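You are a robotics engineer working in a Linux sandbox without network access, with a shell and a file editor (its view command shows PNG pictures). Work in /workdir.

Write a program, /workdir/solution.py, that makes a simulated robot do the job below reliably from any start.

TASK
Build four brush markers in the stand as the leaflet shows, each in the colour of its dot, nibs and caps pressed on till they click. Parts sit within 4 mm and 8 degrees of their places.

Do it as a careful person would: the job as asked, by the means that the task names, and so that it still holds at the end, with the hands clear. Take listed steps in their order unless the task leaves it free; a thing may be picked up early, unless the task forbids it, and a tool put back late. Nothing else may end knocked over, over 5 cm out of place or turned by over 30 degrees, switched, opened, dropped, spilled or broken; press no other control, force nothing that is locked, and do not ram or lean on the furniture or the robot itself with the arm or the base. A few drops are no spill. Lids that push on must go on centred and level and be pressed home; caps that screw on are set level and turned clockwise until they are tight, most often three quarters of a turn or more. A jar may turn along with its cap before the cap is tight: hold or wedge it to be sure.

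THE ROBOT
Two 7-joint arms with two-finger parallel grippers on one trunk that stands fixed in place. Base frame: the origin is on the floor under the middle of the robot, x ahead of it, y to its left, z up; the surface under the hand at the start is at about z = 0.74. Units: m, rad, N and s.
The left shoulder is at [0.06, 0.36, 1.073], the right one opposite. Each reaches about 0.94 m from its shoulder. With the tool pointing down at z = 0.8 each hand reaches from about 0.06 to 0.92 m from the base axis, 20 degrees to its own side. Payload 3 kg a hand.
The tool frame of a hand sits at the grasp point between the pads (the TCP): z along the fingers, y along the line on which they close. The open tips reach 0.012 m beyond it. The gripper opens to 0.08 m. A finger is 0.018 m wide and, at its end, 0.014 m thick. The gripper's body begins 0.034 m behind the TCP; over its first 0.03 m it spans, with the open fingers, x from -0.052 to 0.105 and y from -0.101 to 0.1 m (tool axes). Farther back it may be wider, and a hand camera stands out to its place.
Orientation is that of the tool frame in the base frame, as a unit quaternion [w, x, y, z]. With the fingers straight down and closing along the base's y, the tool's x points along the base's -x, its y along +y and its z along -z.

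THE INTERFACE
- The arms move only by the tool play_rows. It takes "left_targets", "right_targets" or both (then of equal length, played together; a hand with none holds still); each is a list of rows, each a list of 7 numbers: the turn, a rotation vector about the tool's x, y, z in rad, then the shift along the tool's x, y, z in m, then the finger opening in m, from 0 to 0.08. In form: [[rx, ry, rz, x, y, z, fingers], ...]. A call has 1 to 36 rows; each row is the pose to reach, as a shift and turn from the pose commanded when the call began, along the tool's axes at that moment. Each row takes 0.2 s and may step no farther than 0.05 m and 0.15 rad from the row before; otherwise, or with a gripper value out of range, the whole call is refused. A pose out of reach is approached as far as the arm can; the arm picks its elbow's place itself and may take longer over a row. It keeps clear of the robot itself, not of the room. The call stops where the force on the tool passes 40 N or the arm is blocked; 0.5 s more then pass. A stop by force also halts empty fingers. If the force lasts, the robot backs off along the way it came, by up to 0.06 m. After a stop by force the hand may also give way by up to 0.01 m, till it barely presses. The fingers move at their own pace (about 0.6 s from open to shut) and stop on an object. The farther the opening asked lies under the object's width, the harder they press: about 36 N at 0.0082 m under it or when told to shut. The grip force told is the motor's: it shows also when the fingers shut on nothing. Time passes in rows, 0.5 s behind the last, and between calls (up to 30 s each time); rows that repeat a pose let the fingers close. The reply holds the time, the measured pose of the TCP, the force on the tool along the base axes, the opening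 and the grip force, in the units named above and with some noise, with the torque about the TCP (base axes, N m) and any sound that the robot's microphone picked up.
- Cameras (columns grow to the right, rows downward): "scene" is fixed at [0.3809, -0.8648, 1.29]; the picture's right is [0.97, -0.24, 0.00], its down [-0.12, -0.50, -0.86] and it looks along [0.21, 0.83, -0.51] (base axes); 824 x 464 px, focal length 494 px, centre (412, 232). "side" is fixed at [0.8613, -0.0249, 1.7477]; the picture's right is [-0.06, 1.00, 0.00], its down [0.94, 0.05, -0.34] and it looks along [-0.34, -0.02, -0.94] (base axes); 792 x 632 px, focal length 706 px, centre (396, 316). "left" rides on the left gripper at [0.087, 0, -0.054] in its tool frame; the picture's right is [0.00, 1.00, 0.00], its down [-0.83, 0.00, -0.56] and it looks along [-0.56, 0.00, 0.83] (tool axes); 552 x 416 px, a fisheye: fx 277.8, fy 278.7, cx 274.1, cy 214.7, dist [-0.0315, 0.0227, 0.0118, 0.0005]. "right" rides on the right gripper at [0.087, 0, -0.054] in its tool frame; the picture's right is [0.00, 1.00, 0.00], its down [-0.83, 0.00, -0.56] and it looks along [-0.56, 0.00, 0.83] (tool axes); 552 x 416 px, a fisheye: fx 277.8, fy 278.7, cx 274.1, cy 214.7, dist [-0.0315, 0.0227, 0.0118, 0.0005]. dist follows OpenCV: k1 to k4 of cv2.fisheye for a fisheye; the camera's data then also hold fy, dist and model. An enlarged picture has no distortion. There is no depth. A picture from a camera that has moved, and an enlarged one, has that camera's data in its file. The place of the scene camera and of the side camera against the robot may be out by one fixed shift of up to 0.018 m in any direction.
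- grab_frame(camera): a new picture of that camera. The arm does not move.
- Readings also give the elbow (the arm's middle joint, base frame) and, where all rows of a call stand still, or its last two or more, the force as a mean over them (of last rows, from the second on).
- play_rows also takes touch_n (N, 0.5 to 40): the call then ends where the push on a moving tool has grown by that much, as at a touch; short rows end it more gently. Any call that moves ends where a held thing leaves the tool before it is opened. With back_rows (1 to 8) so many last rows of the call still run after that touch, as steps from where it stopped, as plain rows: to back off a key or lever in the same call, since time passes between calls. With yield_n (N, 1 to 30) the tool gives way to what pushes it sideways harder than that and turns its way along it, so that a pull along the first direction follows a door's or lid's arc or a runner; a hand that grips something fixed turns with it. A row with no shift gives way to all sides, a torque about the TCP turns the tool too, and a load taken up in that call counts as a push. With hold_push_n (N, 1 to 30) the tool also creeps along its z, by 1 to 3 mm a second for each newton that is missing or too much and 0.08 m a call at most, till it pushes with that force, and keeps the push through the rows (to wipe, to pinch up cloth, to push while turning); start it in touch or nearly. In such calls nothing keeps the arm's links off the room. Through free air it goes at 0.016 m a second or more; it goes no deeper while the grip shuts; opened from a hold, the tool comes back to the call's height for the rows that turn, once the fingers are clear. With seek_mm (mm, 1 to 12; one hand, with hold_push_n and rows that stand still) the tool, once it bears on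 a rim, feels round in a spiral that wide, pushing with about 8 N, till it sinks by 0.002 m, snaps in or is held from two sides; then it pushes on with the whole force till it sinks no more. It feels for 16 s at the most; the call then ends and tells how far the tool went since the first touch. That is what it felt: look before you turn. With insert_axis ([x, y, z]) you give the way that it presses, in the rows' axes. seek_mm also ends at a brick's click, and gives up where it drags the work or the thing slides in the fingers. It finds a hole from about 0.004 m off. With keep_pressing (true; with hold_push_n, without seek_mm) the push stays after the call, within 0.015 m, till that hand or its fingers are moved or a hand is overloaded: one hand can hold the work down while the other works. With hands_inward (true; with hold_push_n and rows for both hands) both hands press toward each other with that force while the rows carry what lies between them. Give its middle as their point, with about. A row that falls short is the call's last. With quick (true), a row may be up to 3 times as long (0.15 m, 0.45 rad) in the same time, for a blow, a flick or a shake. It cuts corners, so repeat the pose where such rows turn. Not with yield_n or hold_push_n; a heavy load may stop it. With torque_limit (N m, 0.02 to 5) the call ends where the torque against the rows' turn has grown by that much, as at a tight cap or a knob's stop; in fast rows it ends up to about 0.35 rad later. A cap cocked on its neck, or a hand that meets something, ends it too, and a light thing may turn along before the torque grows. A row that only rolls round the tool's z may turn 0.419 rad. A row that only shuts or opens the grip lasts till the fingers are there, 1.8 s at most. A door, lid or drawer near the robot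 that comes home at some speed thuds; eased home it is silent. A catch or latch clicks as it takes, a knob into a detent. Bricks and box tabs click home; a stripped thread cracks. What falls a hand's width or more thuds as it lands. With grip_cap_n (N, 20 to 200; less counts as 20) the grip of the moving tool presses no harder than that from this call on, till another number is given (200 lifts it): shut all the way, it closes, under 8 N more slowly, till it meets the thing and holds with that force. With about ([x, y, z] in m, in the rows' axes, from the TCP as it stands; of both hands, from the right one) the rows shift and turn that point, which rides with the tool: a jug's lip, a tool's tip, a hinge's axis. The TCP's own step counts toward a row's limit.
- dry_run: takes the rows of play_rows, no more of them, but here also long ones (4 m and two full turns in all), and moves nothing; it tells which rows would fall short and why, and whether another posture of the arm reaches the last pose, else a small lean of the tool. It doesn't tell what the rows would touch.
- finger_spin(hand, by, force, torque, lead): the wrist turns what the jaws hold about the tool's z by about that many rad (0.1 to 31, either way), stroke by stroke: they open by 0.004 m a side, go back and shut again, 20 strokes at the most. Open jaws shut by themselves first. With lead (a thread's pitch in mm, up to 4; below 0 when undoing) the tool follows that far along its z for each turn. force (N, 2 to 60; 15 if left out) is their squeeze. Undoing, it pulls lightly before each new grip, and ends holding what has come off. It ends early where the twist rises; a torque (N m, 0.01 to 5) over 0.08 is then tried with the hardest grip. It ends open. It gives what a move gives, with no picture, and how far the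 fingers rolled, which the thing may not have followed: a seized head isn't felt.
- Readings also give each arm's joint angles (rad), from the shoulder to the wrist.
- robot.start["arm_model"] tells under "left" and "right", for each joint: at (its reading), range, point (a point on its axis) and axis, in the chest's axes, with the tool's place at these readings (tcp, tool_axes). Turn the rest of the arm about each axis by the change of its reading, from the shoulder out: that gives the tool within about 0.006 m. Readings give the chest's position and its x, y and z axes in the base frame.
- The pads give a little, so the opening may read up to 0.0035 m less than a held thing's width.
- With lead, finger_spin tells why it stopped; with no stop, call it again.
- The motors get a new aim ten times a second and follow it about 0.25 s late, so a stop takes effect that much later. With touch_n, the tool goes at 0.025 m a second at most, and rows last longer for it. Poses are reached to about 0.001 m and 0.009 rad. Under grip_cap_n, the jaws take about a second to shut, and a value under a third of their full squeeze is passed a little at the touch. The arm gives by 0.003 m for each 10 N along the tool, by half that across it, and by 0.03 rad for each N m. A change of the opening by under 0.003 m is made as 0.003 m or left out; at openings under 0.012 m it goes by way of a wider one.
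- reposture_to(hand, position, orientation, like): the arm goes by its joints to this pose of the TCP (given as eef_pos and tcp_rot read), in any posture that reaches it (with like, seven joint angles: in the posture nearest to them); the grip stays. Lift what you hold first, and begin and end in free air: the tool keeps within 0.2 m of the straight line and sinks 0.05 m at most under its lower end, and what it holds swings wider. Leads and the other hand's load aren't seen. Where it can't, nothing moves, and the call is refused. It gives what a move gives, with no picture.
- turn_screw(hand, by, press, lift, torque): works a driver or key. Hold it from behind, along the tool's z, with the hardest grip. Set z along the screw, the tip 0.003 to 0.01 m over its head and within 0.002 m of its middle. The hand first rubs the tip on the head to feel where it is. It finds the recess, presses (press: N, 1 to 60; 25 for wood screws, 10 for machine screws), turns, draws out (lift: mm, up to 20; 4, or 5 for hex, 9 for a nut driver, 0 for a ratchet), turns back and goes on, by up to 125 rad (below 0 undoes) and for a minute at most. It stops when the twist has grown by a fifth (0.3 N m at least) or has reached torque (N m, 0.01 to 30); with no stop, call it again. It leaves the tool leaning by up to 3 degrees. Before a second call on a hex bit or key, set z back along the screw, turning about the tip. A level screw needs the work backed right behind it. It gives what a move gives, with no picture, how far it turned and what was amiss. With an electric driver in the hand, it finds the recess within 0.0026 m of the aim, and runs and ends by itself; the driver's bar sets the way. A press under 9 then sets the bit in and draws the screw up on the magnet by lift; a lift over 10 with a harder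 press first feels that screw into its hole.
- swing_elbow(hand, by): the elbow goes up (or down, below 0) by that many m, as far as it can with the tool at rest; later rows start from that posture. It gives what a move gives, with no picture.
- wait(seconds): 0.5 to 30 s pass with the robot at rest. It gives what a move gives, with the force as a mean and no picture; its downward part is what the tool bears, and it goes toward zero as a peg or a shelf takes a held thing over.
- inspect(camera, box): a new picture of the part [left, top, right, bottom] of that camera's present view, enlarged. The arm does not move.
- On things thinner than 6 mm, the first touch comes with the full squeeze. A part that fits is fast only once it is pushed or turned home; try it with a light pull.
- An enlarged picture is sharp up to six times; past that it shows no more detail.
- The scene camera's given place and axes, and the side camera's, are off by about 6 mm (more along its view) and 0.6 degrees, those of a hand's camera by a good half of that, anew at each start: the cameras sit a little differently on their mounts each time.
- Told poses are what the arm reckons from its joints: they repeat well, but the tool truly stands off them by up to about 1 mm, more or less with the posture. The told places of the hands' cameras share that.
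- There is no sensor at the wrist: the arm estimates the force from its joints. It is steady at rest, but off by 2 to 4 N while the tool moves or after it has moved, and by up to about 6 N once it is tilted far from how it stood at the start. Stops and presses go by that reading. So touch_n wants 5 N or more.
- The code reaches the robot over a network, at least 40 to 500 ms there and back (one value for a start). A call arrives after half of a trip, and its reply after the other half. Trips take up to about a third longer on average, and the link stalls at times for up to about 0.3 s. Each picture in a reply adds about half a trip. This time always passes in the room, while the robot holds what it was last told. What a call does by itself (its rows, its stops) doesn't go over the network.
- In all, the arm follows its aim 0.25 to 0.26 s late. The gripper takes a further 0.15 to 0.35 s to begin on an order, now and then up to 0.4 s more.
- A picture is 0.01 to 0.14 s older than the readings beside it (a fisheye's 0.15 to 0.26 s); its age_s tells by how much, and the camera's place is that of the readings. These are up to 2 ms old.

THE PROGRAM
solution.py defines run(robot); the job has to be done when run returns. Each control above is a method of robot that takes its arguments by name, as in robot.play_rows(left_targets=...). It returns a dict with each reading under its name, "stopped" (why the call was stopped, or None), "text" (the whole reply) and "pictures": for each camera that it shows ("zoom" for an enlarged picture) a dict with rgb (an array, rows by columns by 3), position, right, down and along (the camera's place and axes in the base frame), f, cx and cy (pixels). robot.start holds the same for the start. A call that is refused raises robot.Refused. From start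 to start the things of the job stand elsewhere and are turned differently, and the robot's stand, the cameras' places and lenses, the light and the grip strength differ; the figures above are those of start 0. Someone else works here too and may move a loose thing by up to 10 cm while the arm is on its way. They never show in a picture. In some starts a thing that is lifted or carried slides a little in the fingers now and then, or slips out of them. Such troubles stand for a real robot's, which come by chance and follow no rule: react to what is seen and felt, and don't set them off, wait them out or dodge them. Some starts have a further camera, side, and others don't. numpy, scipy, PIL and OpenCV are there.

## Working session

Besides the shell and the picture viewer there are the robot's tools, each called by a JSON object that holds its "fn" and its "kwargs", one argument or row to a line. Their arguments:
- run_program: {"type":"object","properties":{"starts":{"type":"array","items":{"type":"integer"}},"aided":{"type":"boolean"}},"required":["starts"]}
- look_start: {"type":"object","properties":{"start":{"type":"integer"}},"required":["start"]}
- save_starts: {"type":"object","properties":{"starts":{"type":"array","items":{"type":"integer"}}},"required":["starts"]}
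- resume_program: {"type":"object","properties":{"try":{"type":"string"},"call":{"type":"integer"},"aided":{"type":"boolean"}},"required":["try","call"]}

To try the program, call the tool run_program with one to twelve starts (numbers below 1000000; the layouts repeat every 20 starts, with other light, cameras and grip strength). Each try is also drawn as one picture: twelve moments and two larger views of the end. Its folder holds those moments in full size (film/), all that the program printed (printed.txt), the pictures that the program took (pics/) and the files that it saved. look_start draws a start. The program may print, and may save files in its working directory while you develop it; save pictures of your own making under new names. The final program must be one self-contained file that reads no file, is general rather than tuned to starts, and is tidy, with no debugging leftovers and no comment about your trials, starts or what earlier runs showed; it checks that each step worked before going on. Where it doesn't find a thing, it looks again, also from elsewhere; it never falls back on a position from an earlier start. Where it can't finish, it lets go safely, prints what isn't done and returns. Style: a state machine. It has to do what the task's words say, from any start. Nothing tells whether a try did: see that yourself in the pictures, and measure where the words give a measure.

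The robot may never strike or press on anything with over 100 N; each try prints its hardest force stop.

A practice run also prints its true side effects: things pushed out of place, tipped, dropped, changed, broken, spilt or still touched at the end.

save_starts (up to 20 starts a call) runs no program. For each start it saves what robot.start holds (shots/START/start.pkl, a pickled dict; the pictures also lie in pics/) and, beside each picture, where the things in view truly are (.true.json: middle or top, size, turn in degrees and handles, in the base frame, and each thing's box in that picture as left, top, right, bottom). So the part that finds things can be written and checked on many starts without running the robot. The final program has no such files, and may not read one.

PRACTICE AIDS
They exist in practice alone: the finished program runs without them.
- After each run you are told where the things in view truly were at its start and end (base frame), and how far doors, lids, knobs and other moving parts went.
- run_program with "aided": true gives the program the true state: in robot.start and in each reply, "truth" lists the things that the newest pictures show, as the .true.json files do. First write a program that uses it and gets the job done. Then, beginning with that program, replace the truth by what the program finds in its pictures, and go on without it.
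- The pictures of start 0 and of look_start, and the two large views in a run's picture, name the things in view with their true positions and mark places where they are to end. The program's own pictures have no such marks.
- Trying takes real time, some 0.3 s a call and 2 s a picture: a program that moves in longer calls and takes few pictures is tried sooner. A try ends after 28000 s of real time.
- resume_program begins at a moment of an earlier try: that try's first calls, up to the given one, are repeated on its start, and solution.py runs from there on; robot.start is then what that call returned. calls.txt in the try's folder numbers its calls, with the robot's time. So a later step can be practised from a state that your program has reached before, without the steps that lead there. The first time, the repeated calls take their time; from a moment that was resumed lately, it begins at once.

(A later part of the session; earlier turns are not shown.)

```bash
cd /workdir && cat src/70_machine.py
```

```text
# -------------------------------------------------------- the state machine

PATIENCE = 10                   # setbacks with one part before its marker is given up
PALLOR = 0.4 * MM               # how much of a held part's flanks may mirror the fingers
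NUDGES = np.array([0 * X, -X, Y, -Y, X]) * 1.2 * MM

# Sights of the workplace: the middle in the stand's frame, distance, radius and slant.
Sight = namedtuple("Sight", "middle distance radius slant")
SURVEY = [Sight((0.05, 0.273, 0.01), 0.22, 0.13, 58)] + [
    Sight((x, y, BOARD_TOP), 0.32, 0.17, 5)
    for y, xs in ((0.28, (-0.12, 0.1)), (0.04, (0.1, -0.13)), (-0.2, (-0.13, 0.1)), (-0.43, (0.1, -0.13)))
    for x in xs]


class Builder:
    """Each state does one step, checks it, and returns the state that comes next."""

    def __init__(self, robot):
        self.link = Link(robot)
        self.arms = [Arm(self.link, name) for name in ("right", "left")]
        self.arm = None             # the arm at work; the other one is parked
        self.scene = Scene()
        self.jobs = []              # the parts that are still to be mounted, in their order
        self.held = None            # the part in the fingers, in the tool's frame
        self.move = None            # the move that has been planned for it
        self.drop = 0.0             # how high over its seat that move lets it go
        self.last_seen = None
        self.clicked = False
        self.troubles = Counter()
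        self.complaints = []

    def run(self):
        state = self.find_stand
        while state:
            try:
                state = state()
            except Setback as setback:
                state = self.recover(setback)

    @property
    def part(self):
        return self.jobs[0]

    @property
    def early(self):
        """Whether the part is only to be put aside for now, because its turn comes later."""
        return self.part in self.jobs[1:]

    @property
    def setbacks(self):
        return self.troubles["setback", self.part, self.early]

    # Moving and looking

    def arms_for(self, point):
        return sorted(self.arms, key=lambda arm: norm(point - arm.shoulder) - 0.1 * (arm is self.arm))

    def park(self, arm):
        outward = np.sign(arm.shoulder[1])
        pose = Frame(arm.shoulder + [0.27, 0.2 * outward, 0.04], hand_axes(20 * outward, 0))
        if norm(arm.pose.p - pose.p) > 0.01:
            arm.travel(pose, arm.posture(pose, []), self.scene.solids())

    def use(self, arm):
        self.park(self.arms[arm is self.arms[0]])
        if arm.datum.any() and self.arm.datum.any():
            self.scene.stand = self.scene.stand.shifted(arm.datum - self.arm.datum)
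        self.arm = arm

    def go_over(self, move, rise):
        self.arm.travel(move.pose.shifted(rise * Z), move.posture, self.scene.solids(), self.held)

    def look(self, arms, point, distance, radius, slant, swing=0, subject=None):
        """A picture of a point from about that slant and swing, with the subject in plain view."""
        solids = self.scene.solids()
        slants = sorted(range(5, 66, 10), key=lambda other: abs(other - slant))
        for arm, yaw, slant in product(arms, swing + np.array(either_way(35, 70)), slants):
            yaw = yaw + 0.5 * arm.bearing(point)
            eye = point - distance * direction(yaw, slant - 90)
            R = hand_axes(yaw, 0.8 * slant - 18)
            pose = Frame(eye - R @ arm.mount.p, R)
            if subject and not self.scene.in_the_open(subject, eye):
                continue
            posture = arm.posture(pose, solids)
            if posture is not None and arm.is_clear(pose, WIDE_OPEN, solids, 0.015):
                self.use(arm)
                arm.travel(pose, posture, solids, self.held)
                return arm.photograph(point, radius)
        return None

    def view_sight(self, sight, slant=0, swing=0):
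        point = self.scene.stand(sight.middle)
        view = self.look(self.arms_for(point), point, sight.distance, sight.radius,
                         sight.slant + slant, swing)
        return self.scene.update(view) if view else {}

    def view_stand(self, arm, distance, slant, swing):
        """A view of the stand with the stand as it shows there, or None."""
        scene = self.scene
        view = self.look([arm], scene.stand.p, distance, 0.64 * distance, slant, swing)
        if not view:
            return None
        if self.held:
            view.blinds.append(self.held.moved(view.tool))
        _, spotted = spot_stand(view, scene.stand, (0.17, 0.25), either_way(*range(3, 19, 3)))
        for guess in (spotted, scene.stand):
            markers = [scene.seat(part).moved(guess * scene.stand.inverse()) for part in scene.mounted]
            stand, support = fit_stand(view, guess, markers)
            if support > SURE:
                return view, stand
        return None

    def measure_held(self, view):
        """The held part as the view shows it, whether or not it has slid in the fingers."""
        def fit(guess, reach=7 * MM, angle=0.15):
            return fit_body(view, guess, self.part.colour, solids, PALLOR, near(guess, reach, angle))

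        solids, expected = self.scene.solids(), self.held.moved(view.tool)
        support, body = fit(expected, 3 * MM, 0.03)
        if support < 0.78 or fit(expected)[1].apart(expected) > 2.5 * MM:
            slid = [self.held.shifted(slide * MM * self.held.axis).moved(Frame(R=turn(Y, tip)))
                    for slide in either_way(5, 10, 15, 20) for tip in either_way(7, 15, 28)]
            fits = [fit(guess.moved(view.tool)) for guess in [*slid, self.held.flipped()]]
            other = fit(max(fits, key=lambda fit: fit[0])[1])
            if other[0] > support + 0.04:
                support, body = other
        if support < SURE:
            return None
        body = body.facing(expected.axis)
        self.held = body.moved(view.tool.inverse())
        return body

    def measure_seat(self, view, solids):
        """The part's seat as the view shows the hole or the barrel under it, or None."""
        scene, part = self.scene, self.part
        if part.shape is BARREL:
            stand, support = fit_stand(view, scene.stand, [*scene.bodies().values(), *solids])
            seat = scene.seat(part).moved(stand * scene.stand.inverse())
        else:
            base = Part(BARREL, part.colour)
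            support, barrel = fit_body(view, scene.seat(base), part.colour, scene.solids(base) + solids)
            shift = barrel.at(BARREL.length) - scene.seat(base).at(BARREL.length)
            seat = scene.seat(part).shifted(shift)
        return seat if support > LIKELY else None

    def sink(self, pose):
        """Lowers the hand gently to a pose. Gives how far over it something was touched."""
        arm = self.arm
        if not arm.glide(pose, pace=3 * MM, touch_n=TOUCH):
            return 0.0
        if self.held and arm.read("opening") < 4 * MM:
            raise Setback("it slipped out of the fingers")
        arm.move(arm.pose.shifted(MM * Z))
        return arm.pose.p[2] - pose.p[2]

    def let_go(self, opening):
        self.last_seen = self.held.moved(self.arm.pose).middle
        self.held = None
        self.arm.set_fingers(opening)
        self.arm.move(self.arm.pose.shifted((HOVER + 5 * MM) * Z), pace=0.012)

    # Getting ready

    def find_stand(self):
        for arm, x, z in product(self.arms, (0.6, 0.45, 0.75), (0.796, 0.766, 0.826)):
            plane = Frame([x, 0.15 * arm.shoulder[1], z])
            if view := self.look([arm], plane.p, 0.45, 0.33, 5):
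                _, guess = spot_stand(view, plane, (0.33, 0.4), range(-45, 46, 3))
                stand, support = fit_stand(view, guess)
                if support > SURE:
                    self.scene.stand = stand
                    return self.calibrate
        raise Setback("the stand wasn't found")

    def calibrate(self):
        for arm in self.arms:
            sightings = [self.view_stand(arm, 0.22, slant, swing)
                         for slant, swing in ((45, 0), (20, -60), (5, 0), (20, 60))]
            sightings = [sighting for sighting in sightings if sighting]
            if len(sightings) < 3:
                raise Setback(f"the {arm.name} camera doesn't show the stand well")
            views, stands = zip(*sightings)
            self.scene.stand, arm.correction = calibrate(views, stands)
            self.scene.dots, arm.datum = read_dots(views, stands), self.scene.stand.p
        return self.survey

    def survey(self):
        scene = self.scene
        point = scene.stand([0.22, 0, TABLE_TOP])
        for slant in (25, 45):
            if not scene.leaflet and (view := self.look(self.arms_for(point), point, 0.45, 0.4, slant)):
                correlation, edge = spot_leaflet(view, scene.stand)
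                scene.leaflet = edge if correlation > 0.5 else None
        for sight in SURVEY:
            self.view_sight(sight)
        return self.list_jobs

    def list_jobs(self):
        """The leaflet's order, after putting aside what standing markers would shut in."""
        scene = self.scene
        parts = [Part(shape, colour) for shape in SHAPES for colour in scene.dots]
        solids = [*scene.fixtures(), Box(scene.stand, *MARKERS)]
        self.jobs = [part for part in parts if part.shape.clicks and part in scene.loose
                     and not has_room(self.arms, scene.loose[part], solids)] + parts
        return self.next_part

    # Fetching a part

    def next_part(self):
        self.last_seen, self.clicked, self.scene.bumps = None, False, []
        return self.locate if self.jobs else self.finish

    def locate(self):
        scene, part = self.scene, self.part
        if part not in scene.loose:
            return self.search
        body = scene.loose[part]
        self.last_seen = body.middle
        view = self.look(self.arms_for(body.middle), body.middle, 0.22, 0.085,
                         55 if body.upright else 15, either_way(35)[self.setbacks % 3], part)
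        if not view or not (part in scene.update(view) or scene.confirm(view, part)):
            scene.loose.pop(part, None)
            raise Setback("it wasn't where it had been seen")
        return self.choose

    def search(self):
        sights = SURVEY
        if self.last_seen is not None:
            spot = self.scene.stand.local(self.last_seen) * [1, 1, 0] + BOARD_TOP * Z
            sights = [Sight(spot, 0.3, 0.16, 5), Sight(spot + 0.04 * Z, 0.26, 0.13, 50),
                      *sorted(SURVEY, key=lambda sight: norm(sight.middle - spot))]
        for (slant, swing), sight in product(((0, 0), (30, 45), (30, -45)), sights):
            if self.part in self.view_sight(sight, slant, swing):
                return self.locate
        return self.give_up("it wasn't found")

    def choose(self):
        """Picks the plainest way to get at the part."""
        scene, part = self.scene, self.part
        if scene.on_seat(part) and (self.clicked or not part.shape.clicks):
            return self.tick_off
        arms = self.arms_for(scene.loose[part].middle)
        if plan := plan_grasp(arms, scene, part):
            return partial(self.approach, *plan)
        self.count_detour()
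        if other := hindrance(arms, scene, part, self.jobs[1:]):
            self.jobs.insert(0, other)
            return self.next_part
        if plan := plan_squaring(arms, scene, part):
            return partial(self.approach, *plan)
        if plan := plan_shove(arms, scene, part):
            return partial(self.shove, *plan)
        scene.bumps = []
        if plan := plan_grasp(arms, scene, part, least_bite=0):
            return partial(self.approach, *plan)
        raise Setback("no hand can get at it")

    def approach(self, arm, held, move):
        scene, part = self.scene, self.part
        planned = held.moved(move.pose)
        self.use(arm)
        arm.set_fingers(move.opening)
        self.go_over(move, HOVER)
        arm.move(arm.pose)
        view = arm.photograph(planned.middle, 0.06)
        if not scene.confirm(view, part) and part not in scene.update(view):
            raise Setback("it was gone when the hand got there")
        body = scene.loose[part].facing(planned.axis)
        self.move = move._replace(pose=planned.motion_to(body) * move.pose)
        if (body.apart(planned) > 6 * MM
                or not arm.is_clear(self.move.pose, move.opening, scene.solids(), -1.5 * MM)):
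            self.count_detour()
            return self.choose
        return partial(self.reach_down, held)

    def reach_down(self, held):
        arm = self.arm
        if self.sink(self.move.pose) > 3.5 * MM:
            self.scene.bumps += [Box(arm.pose.shifted(-0.019 * Z), *block)
                                 for block in finger_blocks(arm.opening)[:2]]
            arm.move(self.move.pose.shifted(HOVER * Z))
            raise Setback("the fingers met something on the way down")
        return self.square if 10 < skew_of(held) < 80 else partial(self.grasp, held)

    def square(self):
        """Turns the part on the spot, by closing the fingers loosely on it."""
        arm = self.arm
        for opening in steps(arm.opening, 2 * self.part.shape.radius + 2 * MM, 5 * MM):
            arm.set_fingers(opening)
            if arm.read("opening") > opening + 1.5 * MM:
                break
        arm.set_fingers(self.move.opening)
        arm.move(arm.pose.shifted(HOVER * Z), pace=0.012)
        return self.locate

    def shove(self, arm, move, way):
        self.use(arm)
        arm.set_fingers(0)
        self.go_over(move, HOVER)
        if self.sink(move.pose) < 4 * MM:
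            arm.glide(arm.pose.shifted(way), pace=2 * MM, touch_n=TOUCH)
            self.scene.loose[self.part] = self.scene.loose[self.part].shifted(way)
        arm.move(arm.pose.shifted(HOVER * Z - 2 * MM * unit(way)), pace=0.012)
        return self.locate

    def grasp(self, held):
        arm, scene, part = self.arm, self.scene, self.part
        seated = scene.on_seat(part)
        arm.set_fingers(0)
        self.held = held
        if abs(arm.read("opening") + MM - width_of(held)) > 2.5 * MM:
            self.let_go(self.move.opening)
            raise Setback("the fingers didn't close on it")
        del scene.loose[part]
        if seated:
            return self.press
        arm.move(arm.pose.shifted(HOVER * Z), pace=0.008)
        return self.carry

    def lay_down(self):
        arm = self.arm
        plan = laying(arm, self.arms_for(arm.pose.p), self.scene, self.part, self.held)
        if not plan:
            raise Setback("there is no place to lay it down")
        body, move = plan
        self.go_over(move, HOVER)
        self.sink(move.pose)
        self.scene.loose[self.part] = body
        self.let_go(move.opening)
        if self.early:
            return self.put_off
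        self.count_detour()
        return self.locate

    # Mounting it

    def carry(self):
        shape = self.part.shape
        self.move = mounting(self.arm, self.scene, self.part, self.held)
        if self.early or not self.move:
            return self.lay_down
        self.drop = self.held.moved(self.move.pose).foot[2] - self.scene.seat(self.part).foot[2]
        self.go_over(self.move, shape.stroke + HOVER - self.drop)
        return self.align

    def align(self):
        arm, shape = self.arm, self.part.shape
        arm.move(arm.pose)
        for _ in range(4):
            top, bottom = self.held.moved(arm.pose).at(shape.length), self.scene.hole(self.part)
            view = arm.photograph((top + bottom) / 2, norm(top - bottom) / 2 + 0.03 * (shape is BARREL))
            before = self.held
            body = self.measure_held(view)
            if not body:
                return self.lay_down
            if self.held.apart(before) > 3 * MM:
                self.count_detour()
                return self.carry
            seat = self.measure_seat(view, [body])
            if not seat:
                return self.refind_stand
            ready = seat.shifted((shape.stroke + 4 * MM) * Z)
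            arm.move(body.motion_to(ready) * arm.pose, pace=0.008, rest=2)
            if shape is BARREL or body.apart(ready) < 2 * MM:
                return self.insert
        raise Setback("it couldn't be lined up")

    def refind_stand(self):
        for slant, swing in ((5, 0), (25, 40), (25, -40)):
            if sighting := self.view_stand(self.arm, 0.34, slant, swing):
                self.scene.stand = sighting[1]
                break
        raise Setback("its seat wasn't where it had been seen")

    def insert(self):
        """Lowers the part to its seat. Where it lands on a rim, it is tried again close by."""
        arm, shape = self.arm, self.part.shape
        ready, clicks = arm.pose, self.link.clicks
        for nudge in NUDGES * (1 + self.setbacks % 2):
            if nudge.any():
                arm.move(ready.shifted(nudge), pace=0.008)
            short = self.sink(arm.pose.shifted((self.drop - shape.stroke - 4 * MM) * Z))
            self.clicked = self.link.clicks > clicks
            if self.clicked or short < 5 * MM:
                return self.press if shape.clicks and not self.clicked else self.release
        arm.move(ready.shifted(HOVER / 2 * Z), pace=0.008)
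        raise Setback("it didn't go in")

    def press(self):
        arm = self.arm
        resting, clicks = arm.pose, self.link.clicks
        for depth in steps(3 * MM, 18 * MM, 1.5 * MM):
            stopped = arm.glide(resting.shifted(-depth * Z), pace=MM)
            self.clicked = self.link.clicks > clicks
            if self.clicked or stopped:
                break
        arm.glide(resting.shifted(-MM * Z), pace=4 * MM)
        return self.release

    def release(self):
        self.scene.loose[self.part] = self.scene.seat(self.part)
        self.let_go(self.move.opening)
        return self.check

    def check(self):
        scene, part = self.scene, self.part
        view = self.arm.photograph(scene.hole(part) + 0.045 * Z, 0.055)
        support, body = fit_body(view, scene.seat(part), part.colour, scene.solids(part))
        if support > SURE:
            scene.loose[part] = body
        if support < SURE or not scene.on_seat(part):
            raise Setback("it doesn't sit in its place")
        if part.shape.clicks and not self.clicked:
            raise Setback("it didn't click")
        return self.tick_off

    def tick_off(self):
        del self.scene.loose[self.part]
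        self.scene.mounted.add(self.jobs.pop(0))
        return self.next_part

    # Trouble, and the end

    def count(self, trouble):
        key = (trouble, self.part, self.early) if self.jobs else trouble
        self.troubles[key] += 1
        return self.troubles[key]

    def count_detour(self):
        if self.count("detour") > PATIENCE:
            raise Setback("it couldn't be got into a good grip")

    def recover(self, setback):
        count = self.count("setback")
        if not self.jobs:
            self.complaints = [str(setback)] * (count > 2)
            return self.finish if self.complaints else self.find_stand
        if self.held and self.arm.read("opening") < 4 * MM:
            self.last_seen, self.held = self.arm.pose.p, None
        if count > PATIENCE + 2 * bool(self.held):
            return partial(self.give_up, setback)
        if self.held:
            return self.carry if count % 3 and count < PATIENCE else self.lay_down
        return self.locate

    def put_off(self):
        """Leaves the part till its turn."""
        part = self.part
        while self.jobs.count(part) > 1:
            self.jobs.remove(part)
        return self.next_part

    def give_up(self, reason):
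        """Leaves out the rest of this part's marker."""
        if self.held:
            self.set_down()
        if self.early:
            return self.put_off
        shape, colour = self.part
        self.complaints.append(f"the {colour} {shape.name}: {reason}")
        self.jobs = [part for part in self.jobs if part.colour != colour]
        return self.next_part

    def set_down(self):
        """Lowers the held part on the spot till it touches, and lets it go."""
        with suppress(Setback):
            self.sink(self.arm.pose.shifted(-0.3 * Z))
        with suppress(Setback):
            self.let_go(width_of(self.held) + GAPS[-1])

    def finish(self):
        for arm in self.arms:
            try:
                self.park(arm)
            except Setback as setback:
                self.complaints.append(str(setback))
        for colour in COLOURS:
            missing = [shape.name for shape in SHAPES if Part(shape, colour) not in self.scene.mounted]
            print(f"Not done: the {colour} marker lacks its {', '.join(missing)}." if missing
                  else f"The {colour} marker is built.")
        for complaint in self.complaints:
            print(f"Trouble: {complaint}.")


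def run(robot):
    Builder(robot).run()
```

```bash
cd /workdir && cat src/30_vision.py src/40_scene.py
```

```text
# ------------------------------------------------------------------ vision

SURE = 0.6      # how well a contour has to be met for a thing to count as found
LIKELY = 0.45   # the same for a thing that is just where it is expected
COMPASS = [direction(azimuth) for azimuth in range(0, 360, 10)]


def camera_frame(picture):
    axes = np.stack([picture[name] for name in ("right", "down", "along")], 1)
    return Frame(picture["position"], Rotation.from_matrix(axes).as_matrix())


def sample(image, pixels):
    pixels = np.clip(np.atleast_2d(pixels), -9999, 9999).astype(np.float32)
    if pixels.ndim == 2:
        return sample(image, pixels[None])[0]
    return cv2.remap(image, pixels, None, cv2.INTER_LINEAR)


def hues(shades):
    return cv2.cvtColor(np.float32(shades).reshape(1, -1, 3), cv2.COLOR_RGB2HSV)[0, :, 0]


class View:
    """A picture without distortion, with the camera's place and what blocks its sight."""

    def __init__(self, picture, correction=Frame()):
        self.rgb = picture["rgb"].astype(np.float32)
        self.told = camera_frame(picture)
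        self.camera = self.told * correction
        self.f = picture["f"]
        self.centre = np.array([picture["cx"], picture["cy"]]) - 0.5
        self.size = np.array(self.rgb.shape[1::-1])
        self.tool = None
        self.blinds = []
        self.likenesses = {}

    @cached_property
    def smooth(self):
        return cv2.GaussianBlur(self.rgb, (0, 0), 0.8)

    @cached_property
    def hsv(self):
        """Hue, saturation and value; the saturation of nearly black pixels is played down."""
        return cv2.split(cv2.cvtColor(self.smooth + 4, cv2.COLOR_RGB2HSV))

    def likeness(self, colour):
        """For each pixel, from 0 to 1, how much it looks like a part of this colour."""
        if colour not in self.likenesses:
            hue, stray, least, fall, _ = COLOURS[colour]
            off = (self.hsv[0] - hue + 180) % 360 - 180
            self.likenesses[colour] = (ramp(abs(off), stray + 5, stray - 5)
                                       * ramp(self.hsv[1] + fall * off, least - 0.12, least + 0.06))
        return self.likenesses[colour]

    def project(self, points, camera=None):
        local = (camera or self.camera).local(points)
        return self.centre + self.f * local[..., :2] / np.maximum(local[..., 2:], 1e-3)

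    def scale(self, point):
        """Pixels to the metre at that point."""
        return self.f / max(self.camera.local(point)[2], 0.02)

    def shows(self, points, solids=(), border=3):
        pixels = self.project(points)
        seen = ((pixels > border) & (pixels < self.size - 1 - border)).all(-1)
        for solid in [*self.blinds, *solids]:
            seen[seen] = ~solid.hides(self.camera.p, points[seen])
        return seen

    def normals(self, points, tangents, outward=None):
        pixels = self.project(points)
        normals = unit(self.project(points + 1e-4 * tangents) - pixels)[:, ::-1] * [1, -1]
        if outward is not None:
            normals *= np.sign(((self.project(points + 1e-4 * outward) - pixels)
                                * normals).sum(1, keepdims=True))
        return pixels, normals

    def edges(self, pixels, normals, reach, fitness=lambda spots: 1):
        """The best edge within reach along each normal, and whether there is one."""
        count = int(2 * reach) + 3
        offsets = np.arange(-count, count + 1) / 2
        lines = pixels[:, None] + normals[:, None] * offsets[:, None]
        shades = sample(self.smooth, lines)
        slope = norm(shades[:, 4:] - shades[:, :-4])
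        offsets = offsets[2:-2]
        merit = slope / (slope + 15) * (1 - 0.3 * (offsets / reach) ** 2) * fitness(lines[:, 2:-2])
        peak = (slope[:, 1:-1] >= slope[:, :-2]) & (slope[:, 1:-1] >= slope[:, 2:])
        merit = merit[:, 1:-1] * peak
        rows, best = np.arange(len(pixels)), merit.argmax(1)
        before, at, after = (slope[rows, best + k] for k in range(3))
        shift = np.clip((before - after) / np.minimum(before - 2 * at + after, -1e-6), -1, 1) / 4
        found = (merit[rows, best] > 0.13) & (at > 5)
        return pixels + normals * (offsets[best + 1] + shift)[:, None], found

    def plan(self, image, frame, xs, ys):
        """The image as seen on the x-y plane of a frame: rows along x, columns along y."""
        return sample(image, self.project(frame(grid(xs, ys)[:, :, 0])))


def fill_hull(image, pixels, value):
    corners = np.clip(pixels, -9999, 9999).reshape(-1, 2).round().astype(np.int32)
    cv2.fillConvexPoly(image, cv2.convexHull(corners), value)


def correlate(image, pattern):
    return cv2.matchTemplate(image, pattern, cv2.TM_CCORR)


def match_on_plane(view, image, plane, spans, pattern, pitch, yaws):
    """Where a pattern fits best on a level plane: (correlation, frame at its middle)."""
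    xs, ys = (np.arange(-span, span, pitch) for span in spans)
    middle = (np.array(pattern.shape) - 1) / 2 * pitch
    mean = np.full(pattern.shape, 1 / pattern.size, np.float32)
    pattern = (pattern - pattern.mean()) / pattern.std() * mean
    best = (-1, plane)
    for yaw in yaws:
        frame = plane * Frame(R=turn(Z, yaw))
        plan = view.plan(image, frame, xs, ys)
        variance = correlate(plan ** 2, mean) - correlate(plan, mean) ** 2
        fit = correlate(plan, pattern) / np.sqrt(variance + 0.003)
        row, column = np.unravel_index(fit.argmax(), fit.shape)
        if fit[row, column] > best[0]:
            best = (fit[row, column], frame * Frame([xs[row] + middle[0], ys[column] + middle[1], 0]))
    return best


def spot_stand(view, plane, spans, yaws):
    """A first guess at the stand, a pale block with four dark holes: (correlation, frame)."""
    pitch = 3 * MM
    points = grid(np.arange(-18, 19), np.arange(-46, 47)) * pitch
    pattern = Box(Frame(), *STAND).distance(points[:, :, 0]) <= 0
    for centres, radius in ((HOLES, HOLE_RADIUS), (TOP_DOTS, DOT_RADIUS)):
        pattern &= norm(points - centres).min(-1) > radius
    pattern = cv2.GaussianBlur(pattern.astype(np.float32), (0, 0), 1)
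    paleness = view.smooth.min(2) / 255
    for blind in view.blinds:
        if isinstance(blind, Body):
            fill_hull(paleness, view.project(blind.surface()), float(np.quantile(paleness, 0.75)))
    return match_on_plane(view, paleness, plane, spans, pattern, pitch, yaws)


def spot_leaflet(view, stand):
    """The leaflet's lower edge, where white paper meets the wood: (correlation, frame)."""
    pitch = 3 * MM
    x, y, _ = np.moveaxis(grid(np.arange(-7, 8), np.arange(-82, 83))[:, :, 0] * pitch, -1, 0)
    pattern = ((x > 0) & (abs(y) < LEAFLET_WIDTH * MM / 2)).astype(np.float32)
    paleness = view.smooth.min(2) / (view.smooth.max(2) + 10)
    return match_on_plane(view, paleness, stand * Frame([0.26, 0, TABLE_TOP]), (0.13, 0.45),
                          pattern, pitch, range(-25, 26))


def read_dots(views, stands):
    """The colours of the dots, hole by hole."""
    shades = np.mean([sample(view.smooth, view.project(stand(TOP_DOTS)))
                      for view, stand in zip(views, stands)], 0)
    return max(permutations(COLOURS), key=lambda order: sum(
        np.cos(np.radians(hue - COLOURS[colour].hue)) for hue, colour in zip(hues(shades), order)))


def stand_lines(eye):
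    """The stand's sharp lines that face the eye, in its frame: points and tangents."""
    circles = [(TOP_DOTS, DOT_RADIUS, Z), (HOLES, HOLE_RADIUS, Z), (FRONT_DOTS, DOT_RADIUS, -X)]
    pieces = [(centre + radius * spokes(normal, 24), np.cross(normal, spokes(normal, 24)))
              for centres, radius, normal in circles
              for centre in centres if unit(eye - centre) @ normal > 0.3]
    xs, ys, _ = np.array(STAND) * MM
    for x in xs:
        pieces.append(np.broadcast_arrays(x * X + np.outer(steps(*ys * 0.9, 8 * MM), Y), Y))
    for y in ys:
        pieces.append(np.broadcast_arrays(y * Y + np.outer(steps(*xs * 0.6, 4 * MM), X), X))
    return [np.vstack(column) for column in zip(*pieces)]


def solve(misses, doubts, v, outlier, noise):
    """A Gauss-Newton step on robustly weighted misses and plainly weighted doubts."""
    def both(v):
        return np.r_[misses(v) / noise, doubts(v)]

    value = both(v)
    slopes = np.stack([(both(v + 1e-6 * e) - value) / 1e-6 for e in np.eye(len(v))], 1)
    count = len(value) - len(doubts(v))
    change = np.zeros(len(v))
    weights = np.ones(len(value))
    for _ in range(8):
        weights[:count] = 1 / (1 + ((value + slopes @ change)[:count] * noise / outlier) ** 2)
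        change = -np.linalg.solve(slopes.T * weights @ slopes, slopes.T * weights @ value)
    return v + change


def match_stand(view, stand, slack, solids=()):
    """Finds edges near the stand's lines.

    Gives their misses (m) as a function of stand and camera, and how many were looked for.
    """
    points, tangents = stand_lines(stand.local(view.camera.p))
    seen = view.shows(stand(points), solids)
    pixels, normals = view.normals(stand(points), tangents @ stand.R.T)
    scale = view.scale(stand.p)
    edges, found = view.edges(pixels, normals, max(slack * scale, 1.5))

    def misses(stand, camera=None):
        return ((view.project(stand(points), camera) - edges) * normals).sum(1)[seen & found] / scale

    return misses, seen.sum()


def fit_stand(view, guess, solids=()):
    """The stand near a guess as this view shows it, and the share of its lines that was met."""
    def stand(v):
        return guess * Frame.from_vector(np.r_[v[:3], 0, 0, v[3]])

    v = np.zeros(4)
    for slack in np.array([4, 4, 3, 2, 1.5, 1]) * MM:
        misses, count = match_stand(view, stand(v), slack, solids)
        v = solve(lambda v: misses(stand(v)), lambda v: v / 0.05, v, slack / 3, MM)
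    return stand(v), (abs(misses(stand(v))) < 0.7 * MM).sum() / max(count, 80)


def calibrate(views, stands):
    """From one camera's views and the stand as each shows it: the true stand and camera mount."""
    matches = [match_stand(view, stand, MM)[0] for view, stand in zip(views, stands)]

    def unpack(v):
        return stands[0] * Frame.from_vector(np.r_[v[:3], 0, 0, v[3]]), Frame.from_vector(v[4:])

    def misses(v):
        stand, mount = unpack(v)
        return np.concatenate([match(stand, view.told * mount)
                               for view, match in zip(views, matches)])

    v = np.zeros(10)
    for outlier in np.array([20, 5, 1, 0.5]) * MM:
        v = solve(misses, lambda v: v / np.r_[[0.1] * 4, [0.005] * 6], v, outlier, MM)
    return unpack(v)


def spot_bodies(view, likeness, plane, shapes):
    """For each patch of colour on a level plane, the bodies that cover it best."""
    pitch, half = 1.5 * MM, 34
    xs, ys = np.arange(-0.28, 0.34, pitch), np.arange(-0.66, 0.46, pitch)
    plan = cv2.morphologyEx(np.uint8(view.plan(likeness, plane, xs, ys) > 0.45), cv2.MORPH_CLOSE,
                            cv2.getStructuringElement(cv2.MORPH_ELLIPSE, (11, 11)))
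    count, labels, stats, centres = cv2.connectedComponentsWithStats(plan)
    areas = stats[:, cv2.CC_STAT_AREA] * (pitch / MM) ** 2
    eye = plane.local(view.camera.p)

    def cover(patch, body):
        rays = body.rings(body.shape.stations).reshape(-1, 3) - eye
        shadow = eye - rays * eye[2] / np.minimum(rays[:, 2:], -0.01) - body.middle
        pattern = np.zeros((2 * half + 1,) * 2, np.float32)
        fill_hull(pattern, shadow[:, 1::-1] / pitch + half, 1)
        _, score, _, (column, row) = cv2.minMaxLoc(correlate(patch, pattern))
        return score, body.shifted(np.array([row - half, column - half, 0]) * pitch).moved(plane)

    for label in sorted(range(1, count), key=lambda label: -areas[label]):
        if not 250 < areas[label] < 7000:
            continue
        spot = np.r_[[xs[0], ys[0]] + centres[label, ::-1] * pitch, 0]
        patch = cv2.getRectSubPix(np.float32(labels == label), (4 * half + 1,) * 2,
                                  tuple(centres[label]))
        patch = cv2.GaussianBlur(patch, (0, 0), 1) - 0.3
        guesses = []
        for shape in shapes:
            lying = [cover(patch, Body.around(shape, spot, axis)) for axis in COMPASS]
            best = np.argmax([score for score, _ in lying])
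            middle = spot + Z * (shape.length / 2 - 9 * MM)
            guesses += [lying[best], lying[best - len(COMPASS) // 2]]
            guesses += [cover(patch, Body.around(shape, middle, axis)) for axis in (Z, -Z)]
        least = 0.75 * max(score for score, _ in guesses)
        yield [body for score, body in guesses if score > least]


def near(guess, reach, angle):
    """Doubts that keep a body near a guess."""
    return lambda body: np.r_[(body.middle - guess.middle) / reach, (body.axis - guess.axis) / angle]


def band_missing(view, cap, colour, solids):
    """From 0 to 1, how plainly the band that marks a cap's open end isn't white in the view."""
    toward = square_to(cap.axis, view.camera.p - cap.foot)
    arc = CAP.radius * np.array([turn(cap.axis, angle) @ toward for angle in range(-50, 51, 10)])
    band, beside = cap.at(3 * MM) + arc, cap.at(8 * MM) + arc
    seen = view.shows(band, solids) & view.shows(beside, solids)
    white = sample(view.smooth, view.project(band)).min(1) + 1
    paint = sample(view.smooth, view.project(beside)).max(1) + 1
    misses = abs(np.log(paint / white / COLOURS[colour].brightness))[seen]
    return ramp(np.median(misses), 0.2, 0.55) if seen.any() else 0


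def fit_body(view, body, colour, solids, pallor=0.0, doubts=None):
    """Fits a body's contour to a view. Gives how well it was met, from 0 to 1, and the body.

    Its flanks may mirror something white, and so seem to lie farther in by about the pallor.
    """
    doubts = doubts or (near(body, 3 * MM, 0.03) if body.upright else near(body, 7 * MM, 0.15))
    sight = np.linspace(body.middle, view.camera.p, 20)
    solids = [solid for solid in solids if solid.distance(sight).min() < 0.05]
    touching = [solid for solid in solids
                if isinstance(solid, Body) and solid.distance(body.surface()).min() < 8 * MM]

    def varied(v):
        return Body.around(body.shape, body.middle + v[:3], body.axis + v[3:5] @ sideways)

    def colour_ends(spots):
        def like(offset, image=view.likeness(colour)):
            return sample(image, spots + offset * normals[:, None])

        inside = np.max([like(-1.5), like(-3), 0.7 * like(-max(5, 1.8 * MM / pixel))], 0)
        as_bright = ramp(like(3, view.hsv[2]) / (like(-3, view.hsv[2]) + 1), 0.3, 0.6)
        return np.maximum(np.maximum(inside, glare) - 0.85 * like(3) * as_bright, 0)

    def misses(v):
        new = varied(v)
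        inset = v[5] * pallor * outward * (abs(outward @ body.axis) < 0.5)[:, None]
        moved = body.motion_to(new)(points - inset)
        return ((view.project(moved) - edges) * normals).sum(1)[seen & found] * pixel

    for slack in np.array([4, 4, 3, 2, 1.5, 1, 0.6, 0.6, 0.6, 0.6]) * MM:
        pixel, sideways = 1 / view.scale(body.middle), across(body.axis)
        points, tangents, outward, glare = body.contour(view.camera.p, 3 * pixel, touching)
        seen = view.shows(points, solids)
        if not seen.any():
            return 0, body
        pixels, normals = view.normals(points, tangents, outward)
        edges, found = view.edges(pixels, normals, max(slack / pixel, 1.5), colour_ends)
        v = solve(misses, lambda v: np.r_[doubts(varied(v)), v[5]], np.zeros(6),
                  max(slack / 4, pixel / 2), max(slack, 2.5 * pixel))
        met = 1 / (1 + (misses(v) / (0.3 * MM + 0.6 * pixel)) ** 2)
        body = varied(v)
        if (seen & found).sum() < 0.3 * seen.sum():
            break
    support = met.sum() / max(seen.sum(), 0.3 * len(seen))
    if body.shape is CAP:
        support *= 1 - 0.3 * band_missing(view, body, colour, solids)
    return support, body


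def best_fit(view, guesses, colour, solids):
    """The best fit from these guesses. A body looks much alike tipped toward the eye and away."""
    def add(guesses):
        fits.extend([fit_body(view, guess, colour, solids) for guess in guesses])
        fits.sort(key=lambda fit: 0.06 * abs(fit[1].axis[2]) * (not fit[1].upright) - fit[0])

    fits = []
    add(guesses)
    if fits and fits[0][0] > 0.3 and not fits[0][1].upright:
        add(body.turned(unit(np.cross(body.axis, view.camera.p - body.middle)), angle)
            for _, body in fits[:2] for angle in (25, -25))
        body = fits[0][1]
        add([body.flipped(), *(body.shifted(shift * MM * body.axis) for shift in either_way(3))])
    return fits[0] if fits else (0, None)


def has_hue(view, body, colour, solids):
    """Judges a body's hue where it is best lit: its shaded sides take on that of the table."""
    stations = steps(MM, body.shape.length - MM, MM)
    points = body.at(stations[body.shape.radius_at(stations) > 3 * MM])
    shades = sample(view.smooth, view.project(points))
    weights = np.ptp(shades, axis=1) ** 4 * view.shows(points, solids) + 1
    paint = COLOURS[colour]
    return abs((hues(np.average(shades, 0, weights))[0] - paint.hue + 180) % 360 - 180) < paint.stray


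def coloured(view, likeness, body):
    """The share of a body's picture that has the colour."""
    return sample(likeness, view.project(body.surface())).mean()


# --------------------------------------------------------------- the scene

class Scene:
    """What has been seen of the workplace."""

    def __init__(self):
        self.stand = None
        self.leaflet = None
        self.dots = tuple(COLOURS)
        self.loose = {}
        self.mounted = set()
        self.spare_slots = list(SLOTS)
        self.bumps = []             # where fingers have met something unseen

    def fixtures(self):
        """The blocks to keep off, the leaflet last. What hasn't been seen gets a wide berth."""
        if not self.stand:
            return [Box(Frame(), (250, 2000), (-2000, 2000), (0, 990))]
        edge = self.leaflet or self.stand * Frame([0.14, 0, TABLE_TOP])
        half = LEAFLET_WIDTH / 2 + 3 if self.leaflet else 450
        sheet = Box(edge * Frame(R=turn(Y, LEAFLET_LEAN)), (-4, 120), (-half, half),
                    (0, LEAFLET_HEIGHT))
        return [Box(self.stand, *ranges) for ranges in FIXTURES] + [sheet]

    def hole(self, part):
        return self.stand(HOLES[self.dots.index(part.colour)])

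    def seat(self, part):
        return Body(part.shape, self.hole(part) + part.shape.seat * Z, Z)

    def on_seat(self, part):
        body, seat = self.loose[part], self.seat(part)
        return norm(body.middle - seat.middle) < 4 * MM and degrees_between(body.axis, Z) < 6

    def bodies(self):
        return {**self.loose, **{part: self.seat(part) for part in self.mounted}}

    def solids(self, but=None):
        spares = [Body(CARTRIDGE, self.stand(slot), Z) for slot in self.spare_slots if self.stand]
        others = [body for part, body in self.bodies().items() if part != but]
        return self.fixtures() + spares + others

    def in_the_open(self, part, eye):
        """Whether little hides the part from the eye, leaving aside what it stands in."""
        body, solids = self.loose[part], self.solids(part)
        points = (body.at(steps(0.1, 1, 0.05) * part.shape.length)
                  + 0.9 * part.shape.radius * square_to(body.axis, eye - body.middle))
        hidden = np.any([solid.hides(eye, points) for solid in solids], 0)
        outside = np.all([solid.distance(points) > 0 for solid in solids], 0)
        return (hidden & outside).sum() <= 0.2 * outside.sum()

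    def in_sight(self, view, body, solids):
        """Whether the view shows enough of the body, and enough from the side, to judge it."""
        if abs(unit(body.middle - view.camera.p) @ body.axis) > 0.88:
            return False
        points = body.contour(view.camera.p)[0]
        return view.shows(points).mean() > 0.85 and view.shows(points, solids).mean() > 0.25

    def floors(self, points, rim=0.0):
        """The heights of the blocks' tops at each of the points, NaN where a block isn't."""
        return np.array([np.where((abs(box.frame.local(points)) < box.half + rim)[:, :2].all(1),
                                  box.frame.p[2] + box.half[2], np.nan) for box in self.fixtures()[:-1]])

    def settled(self, part, body, eye):
        """A lying body levelled unless it may be propped up, and moved in depth till it rests."""
        if abs(body.axis[2]) > 0.6:
            return body
        stations = steps(0, body.shape.length, 2 * MM)
        uneven = np.ptp(np.nanmax(self.floors(body.at(stations), 6 * MM), 0)) > MM
        crowded = any(other.distance(body.surface()).min() < 2 * MM
                      for key, other in self.loose.items() if key != part)
        if abs(body.axis[2]) < 0.06 or not (uneven or crowded):
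            body = Body.around(body.shape, body.middle, square_to(Z, body.axis))
        keel = body.at(stations) - np.outer(body.shape.radius_at(stations), square_to(body.axis, Z))
        ray = body.middle - eye
        doubt = 0.018 * abs(ray[2]) + MM
        gaps = keel[:, 2] - self.floors(keel)
        gap = gaps[gaps > -doubt].min(initial=np.inf)
        return body.shifted(ray * gap / abs(ray[2])) if gap < doubt + 8 * MM * (not crowded) else body

    def confirm(self, view, part):
        """Whether the view shows the part about where it is thought to be, then measured anew."""
        guesses = [self.loose[part]] if part in self.loose else []
        support, body = best_fit(view, guesses, part.colour, self.solids(part))
        if support > SURE:
            self.loose[part] = self.settled(part, body, view.camera.p)
        return support > SURE

    def update(self, view):
        """Takes in what a view shows of the loose parts. Gives the parts that it showed."""
        seen = {part: self.settled(part, body, view.camera.p)
                for colour in COLOURS for part, body in self.detect(view, colour)}
        self.loose = {part: body for part, body in self.loose.items()
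                      if coloured(view, view.likeness(part.colour), body) > 0.2
                      or not self.in_sight(view, body, self.solids(part))}
        for new in seen.values():
            self.loose = {part: body for part, body in self.loose.items()
                          if new.distance(body.middle) > 0}
            self.spare_slots = [slot for slot in self.spare_slots
                                if norm(self.stand(slot) - new.foot) > 12 * MM]
        self.loose.update(seen)
        return seen

    def detect(self, view, colour):
        """The loose parts of a colour that the view shows, each with its body."""
        likeness = view.likeness(colour).copy()
        shapes = [shape for shape in SHAPES if Part(shape, colour) not in self.mounted]
        fixed = self.fixtures() + [self.seat(part) for part in self.mounted]
        solids = fixed + [body for part, body in self.loose.items() if part.colour != colour]

        def erase(points):
            if view.shows(points).any():
                fill_hull(likeness, view.project(points), 0)

        def lowered(body):
            """A guess made at the board's level, followed down to the table where it lies there."""
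            ray = body.middle - view.camera.p
            low = body.shifted(ray * (BOARD_TOP - TABLE_TOP) / abs(ray[2]))
            return low if Box(self.stand, *BOARD).distance(low.surface()).min() > -2 * MM else body

        def candidates():
            places = [self.seat(Part(shapes[0], colour))]
            if CARTRIDGE in shapes:
                places += [Body(CARTRIDGE, slot, Z) for slot in self.stand(SLOTS)]
            yield from ([body] for body in places if coloured(view, likeness, body) > 0.15)
            plane = self.stand.shifted((BOARD_TOP + 9 * MM) * Z)
            for guesses in spot_bodies(view, likeness, plane, shapes):
                yield map(lowered, guesses)

        def convincing(support, body):
            """A part that has been seen elsewhere needs more support."""
            if support < SURE or not (has_hue(view, body, colour, fixed)
                                      and self.in_sight(view, body, fixed)):
                return False
            known = self.loose.get(Part(body.shape, colour), body)
            return support > 0.76 or norm(known.middle - body.middle) < 0.02

        for dots, normal in ((TOP_DOTS, Z), (FRONT_DOTS, X)):
            erase(self.stand(dots[self.dots.index(colour)] + 1.25 * DOT_RADIUS * spokes(normal, 12)))
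        for shape in set(SHAPES) - set(shapes):
            erase(self.seat(Part(shape, colour)).surface())
        while shapes:
            fits = (best_fit(view, [body for body in guesses if self.in_sight(view, body, fixed)],
                             colour, solids) for guesses in candidates())
            found = next((body for support, body in fits if convincing(support, body)), None)
            if not found:
                return
            shapes.remove(found.shape)
            erase(found.surface())
            yield Part(found.shape, colour), found
```

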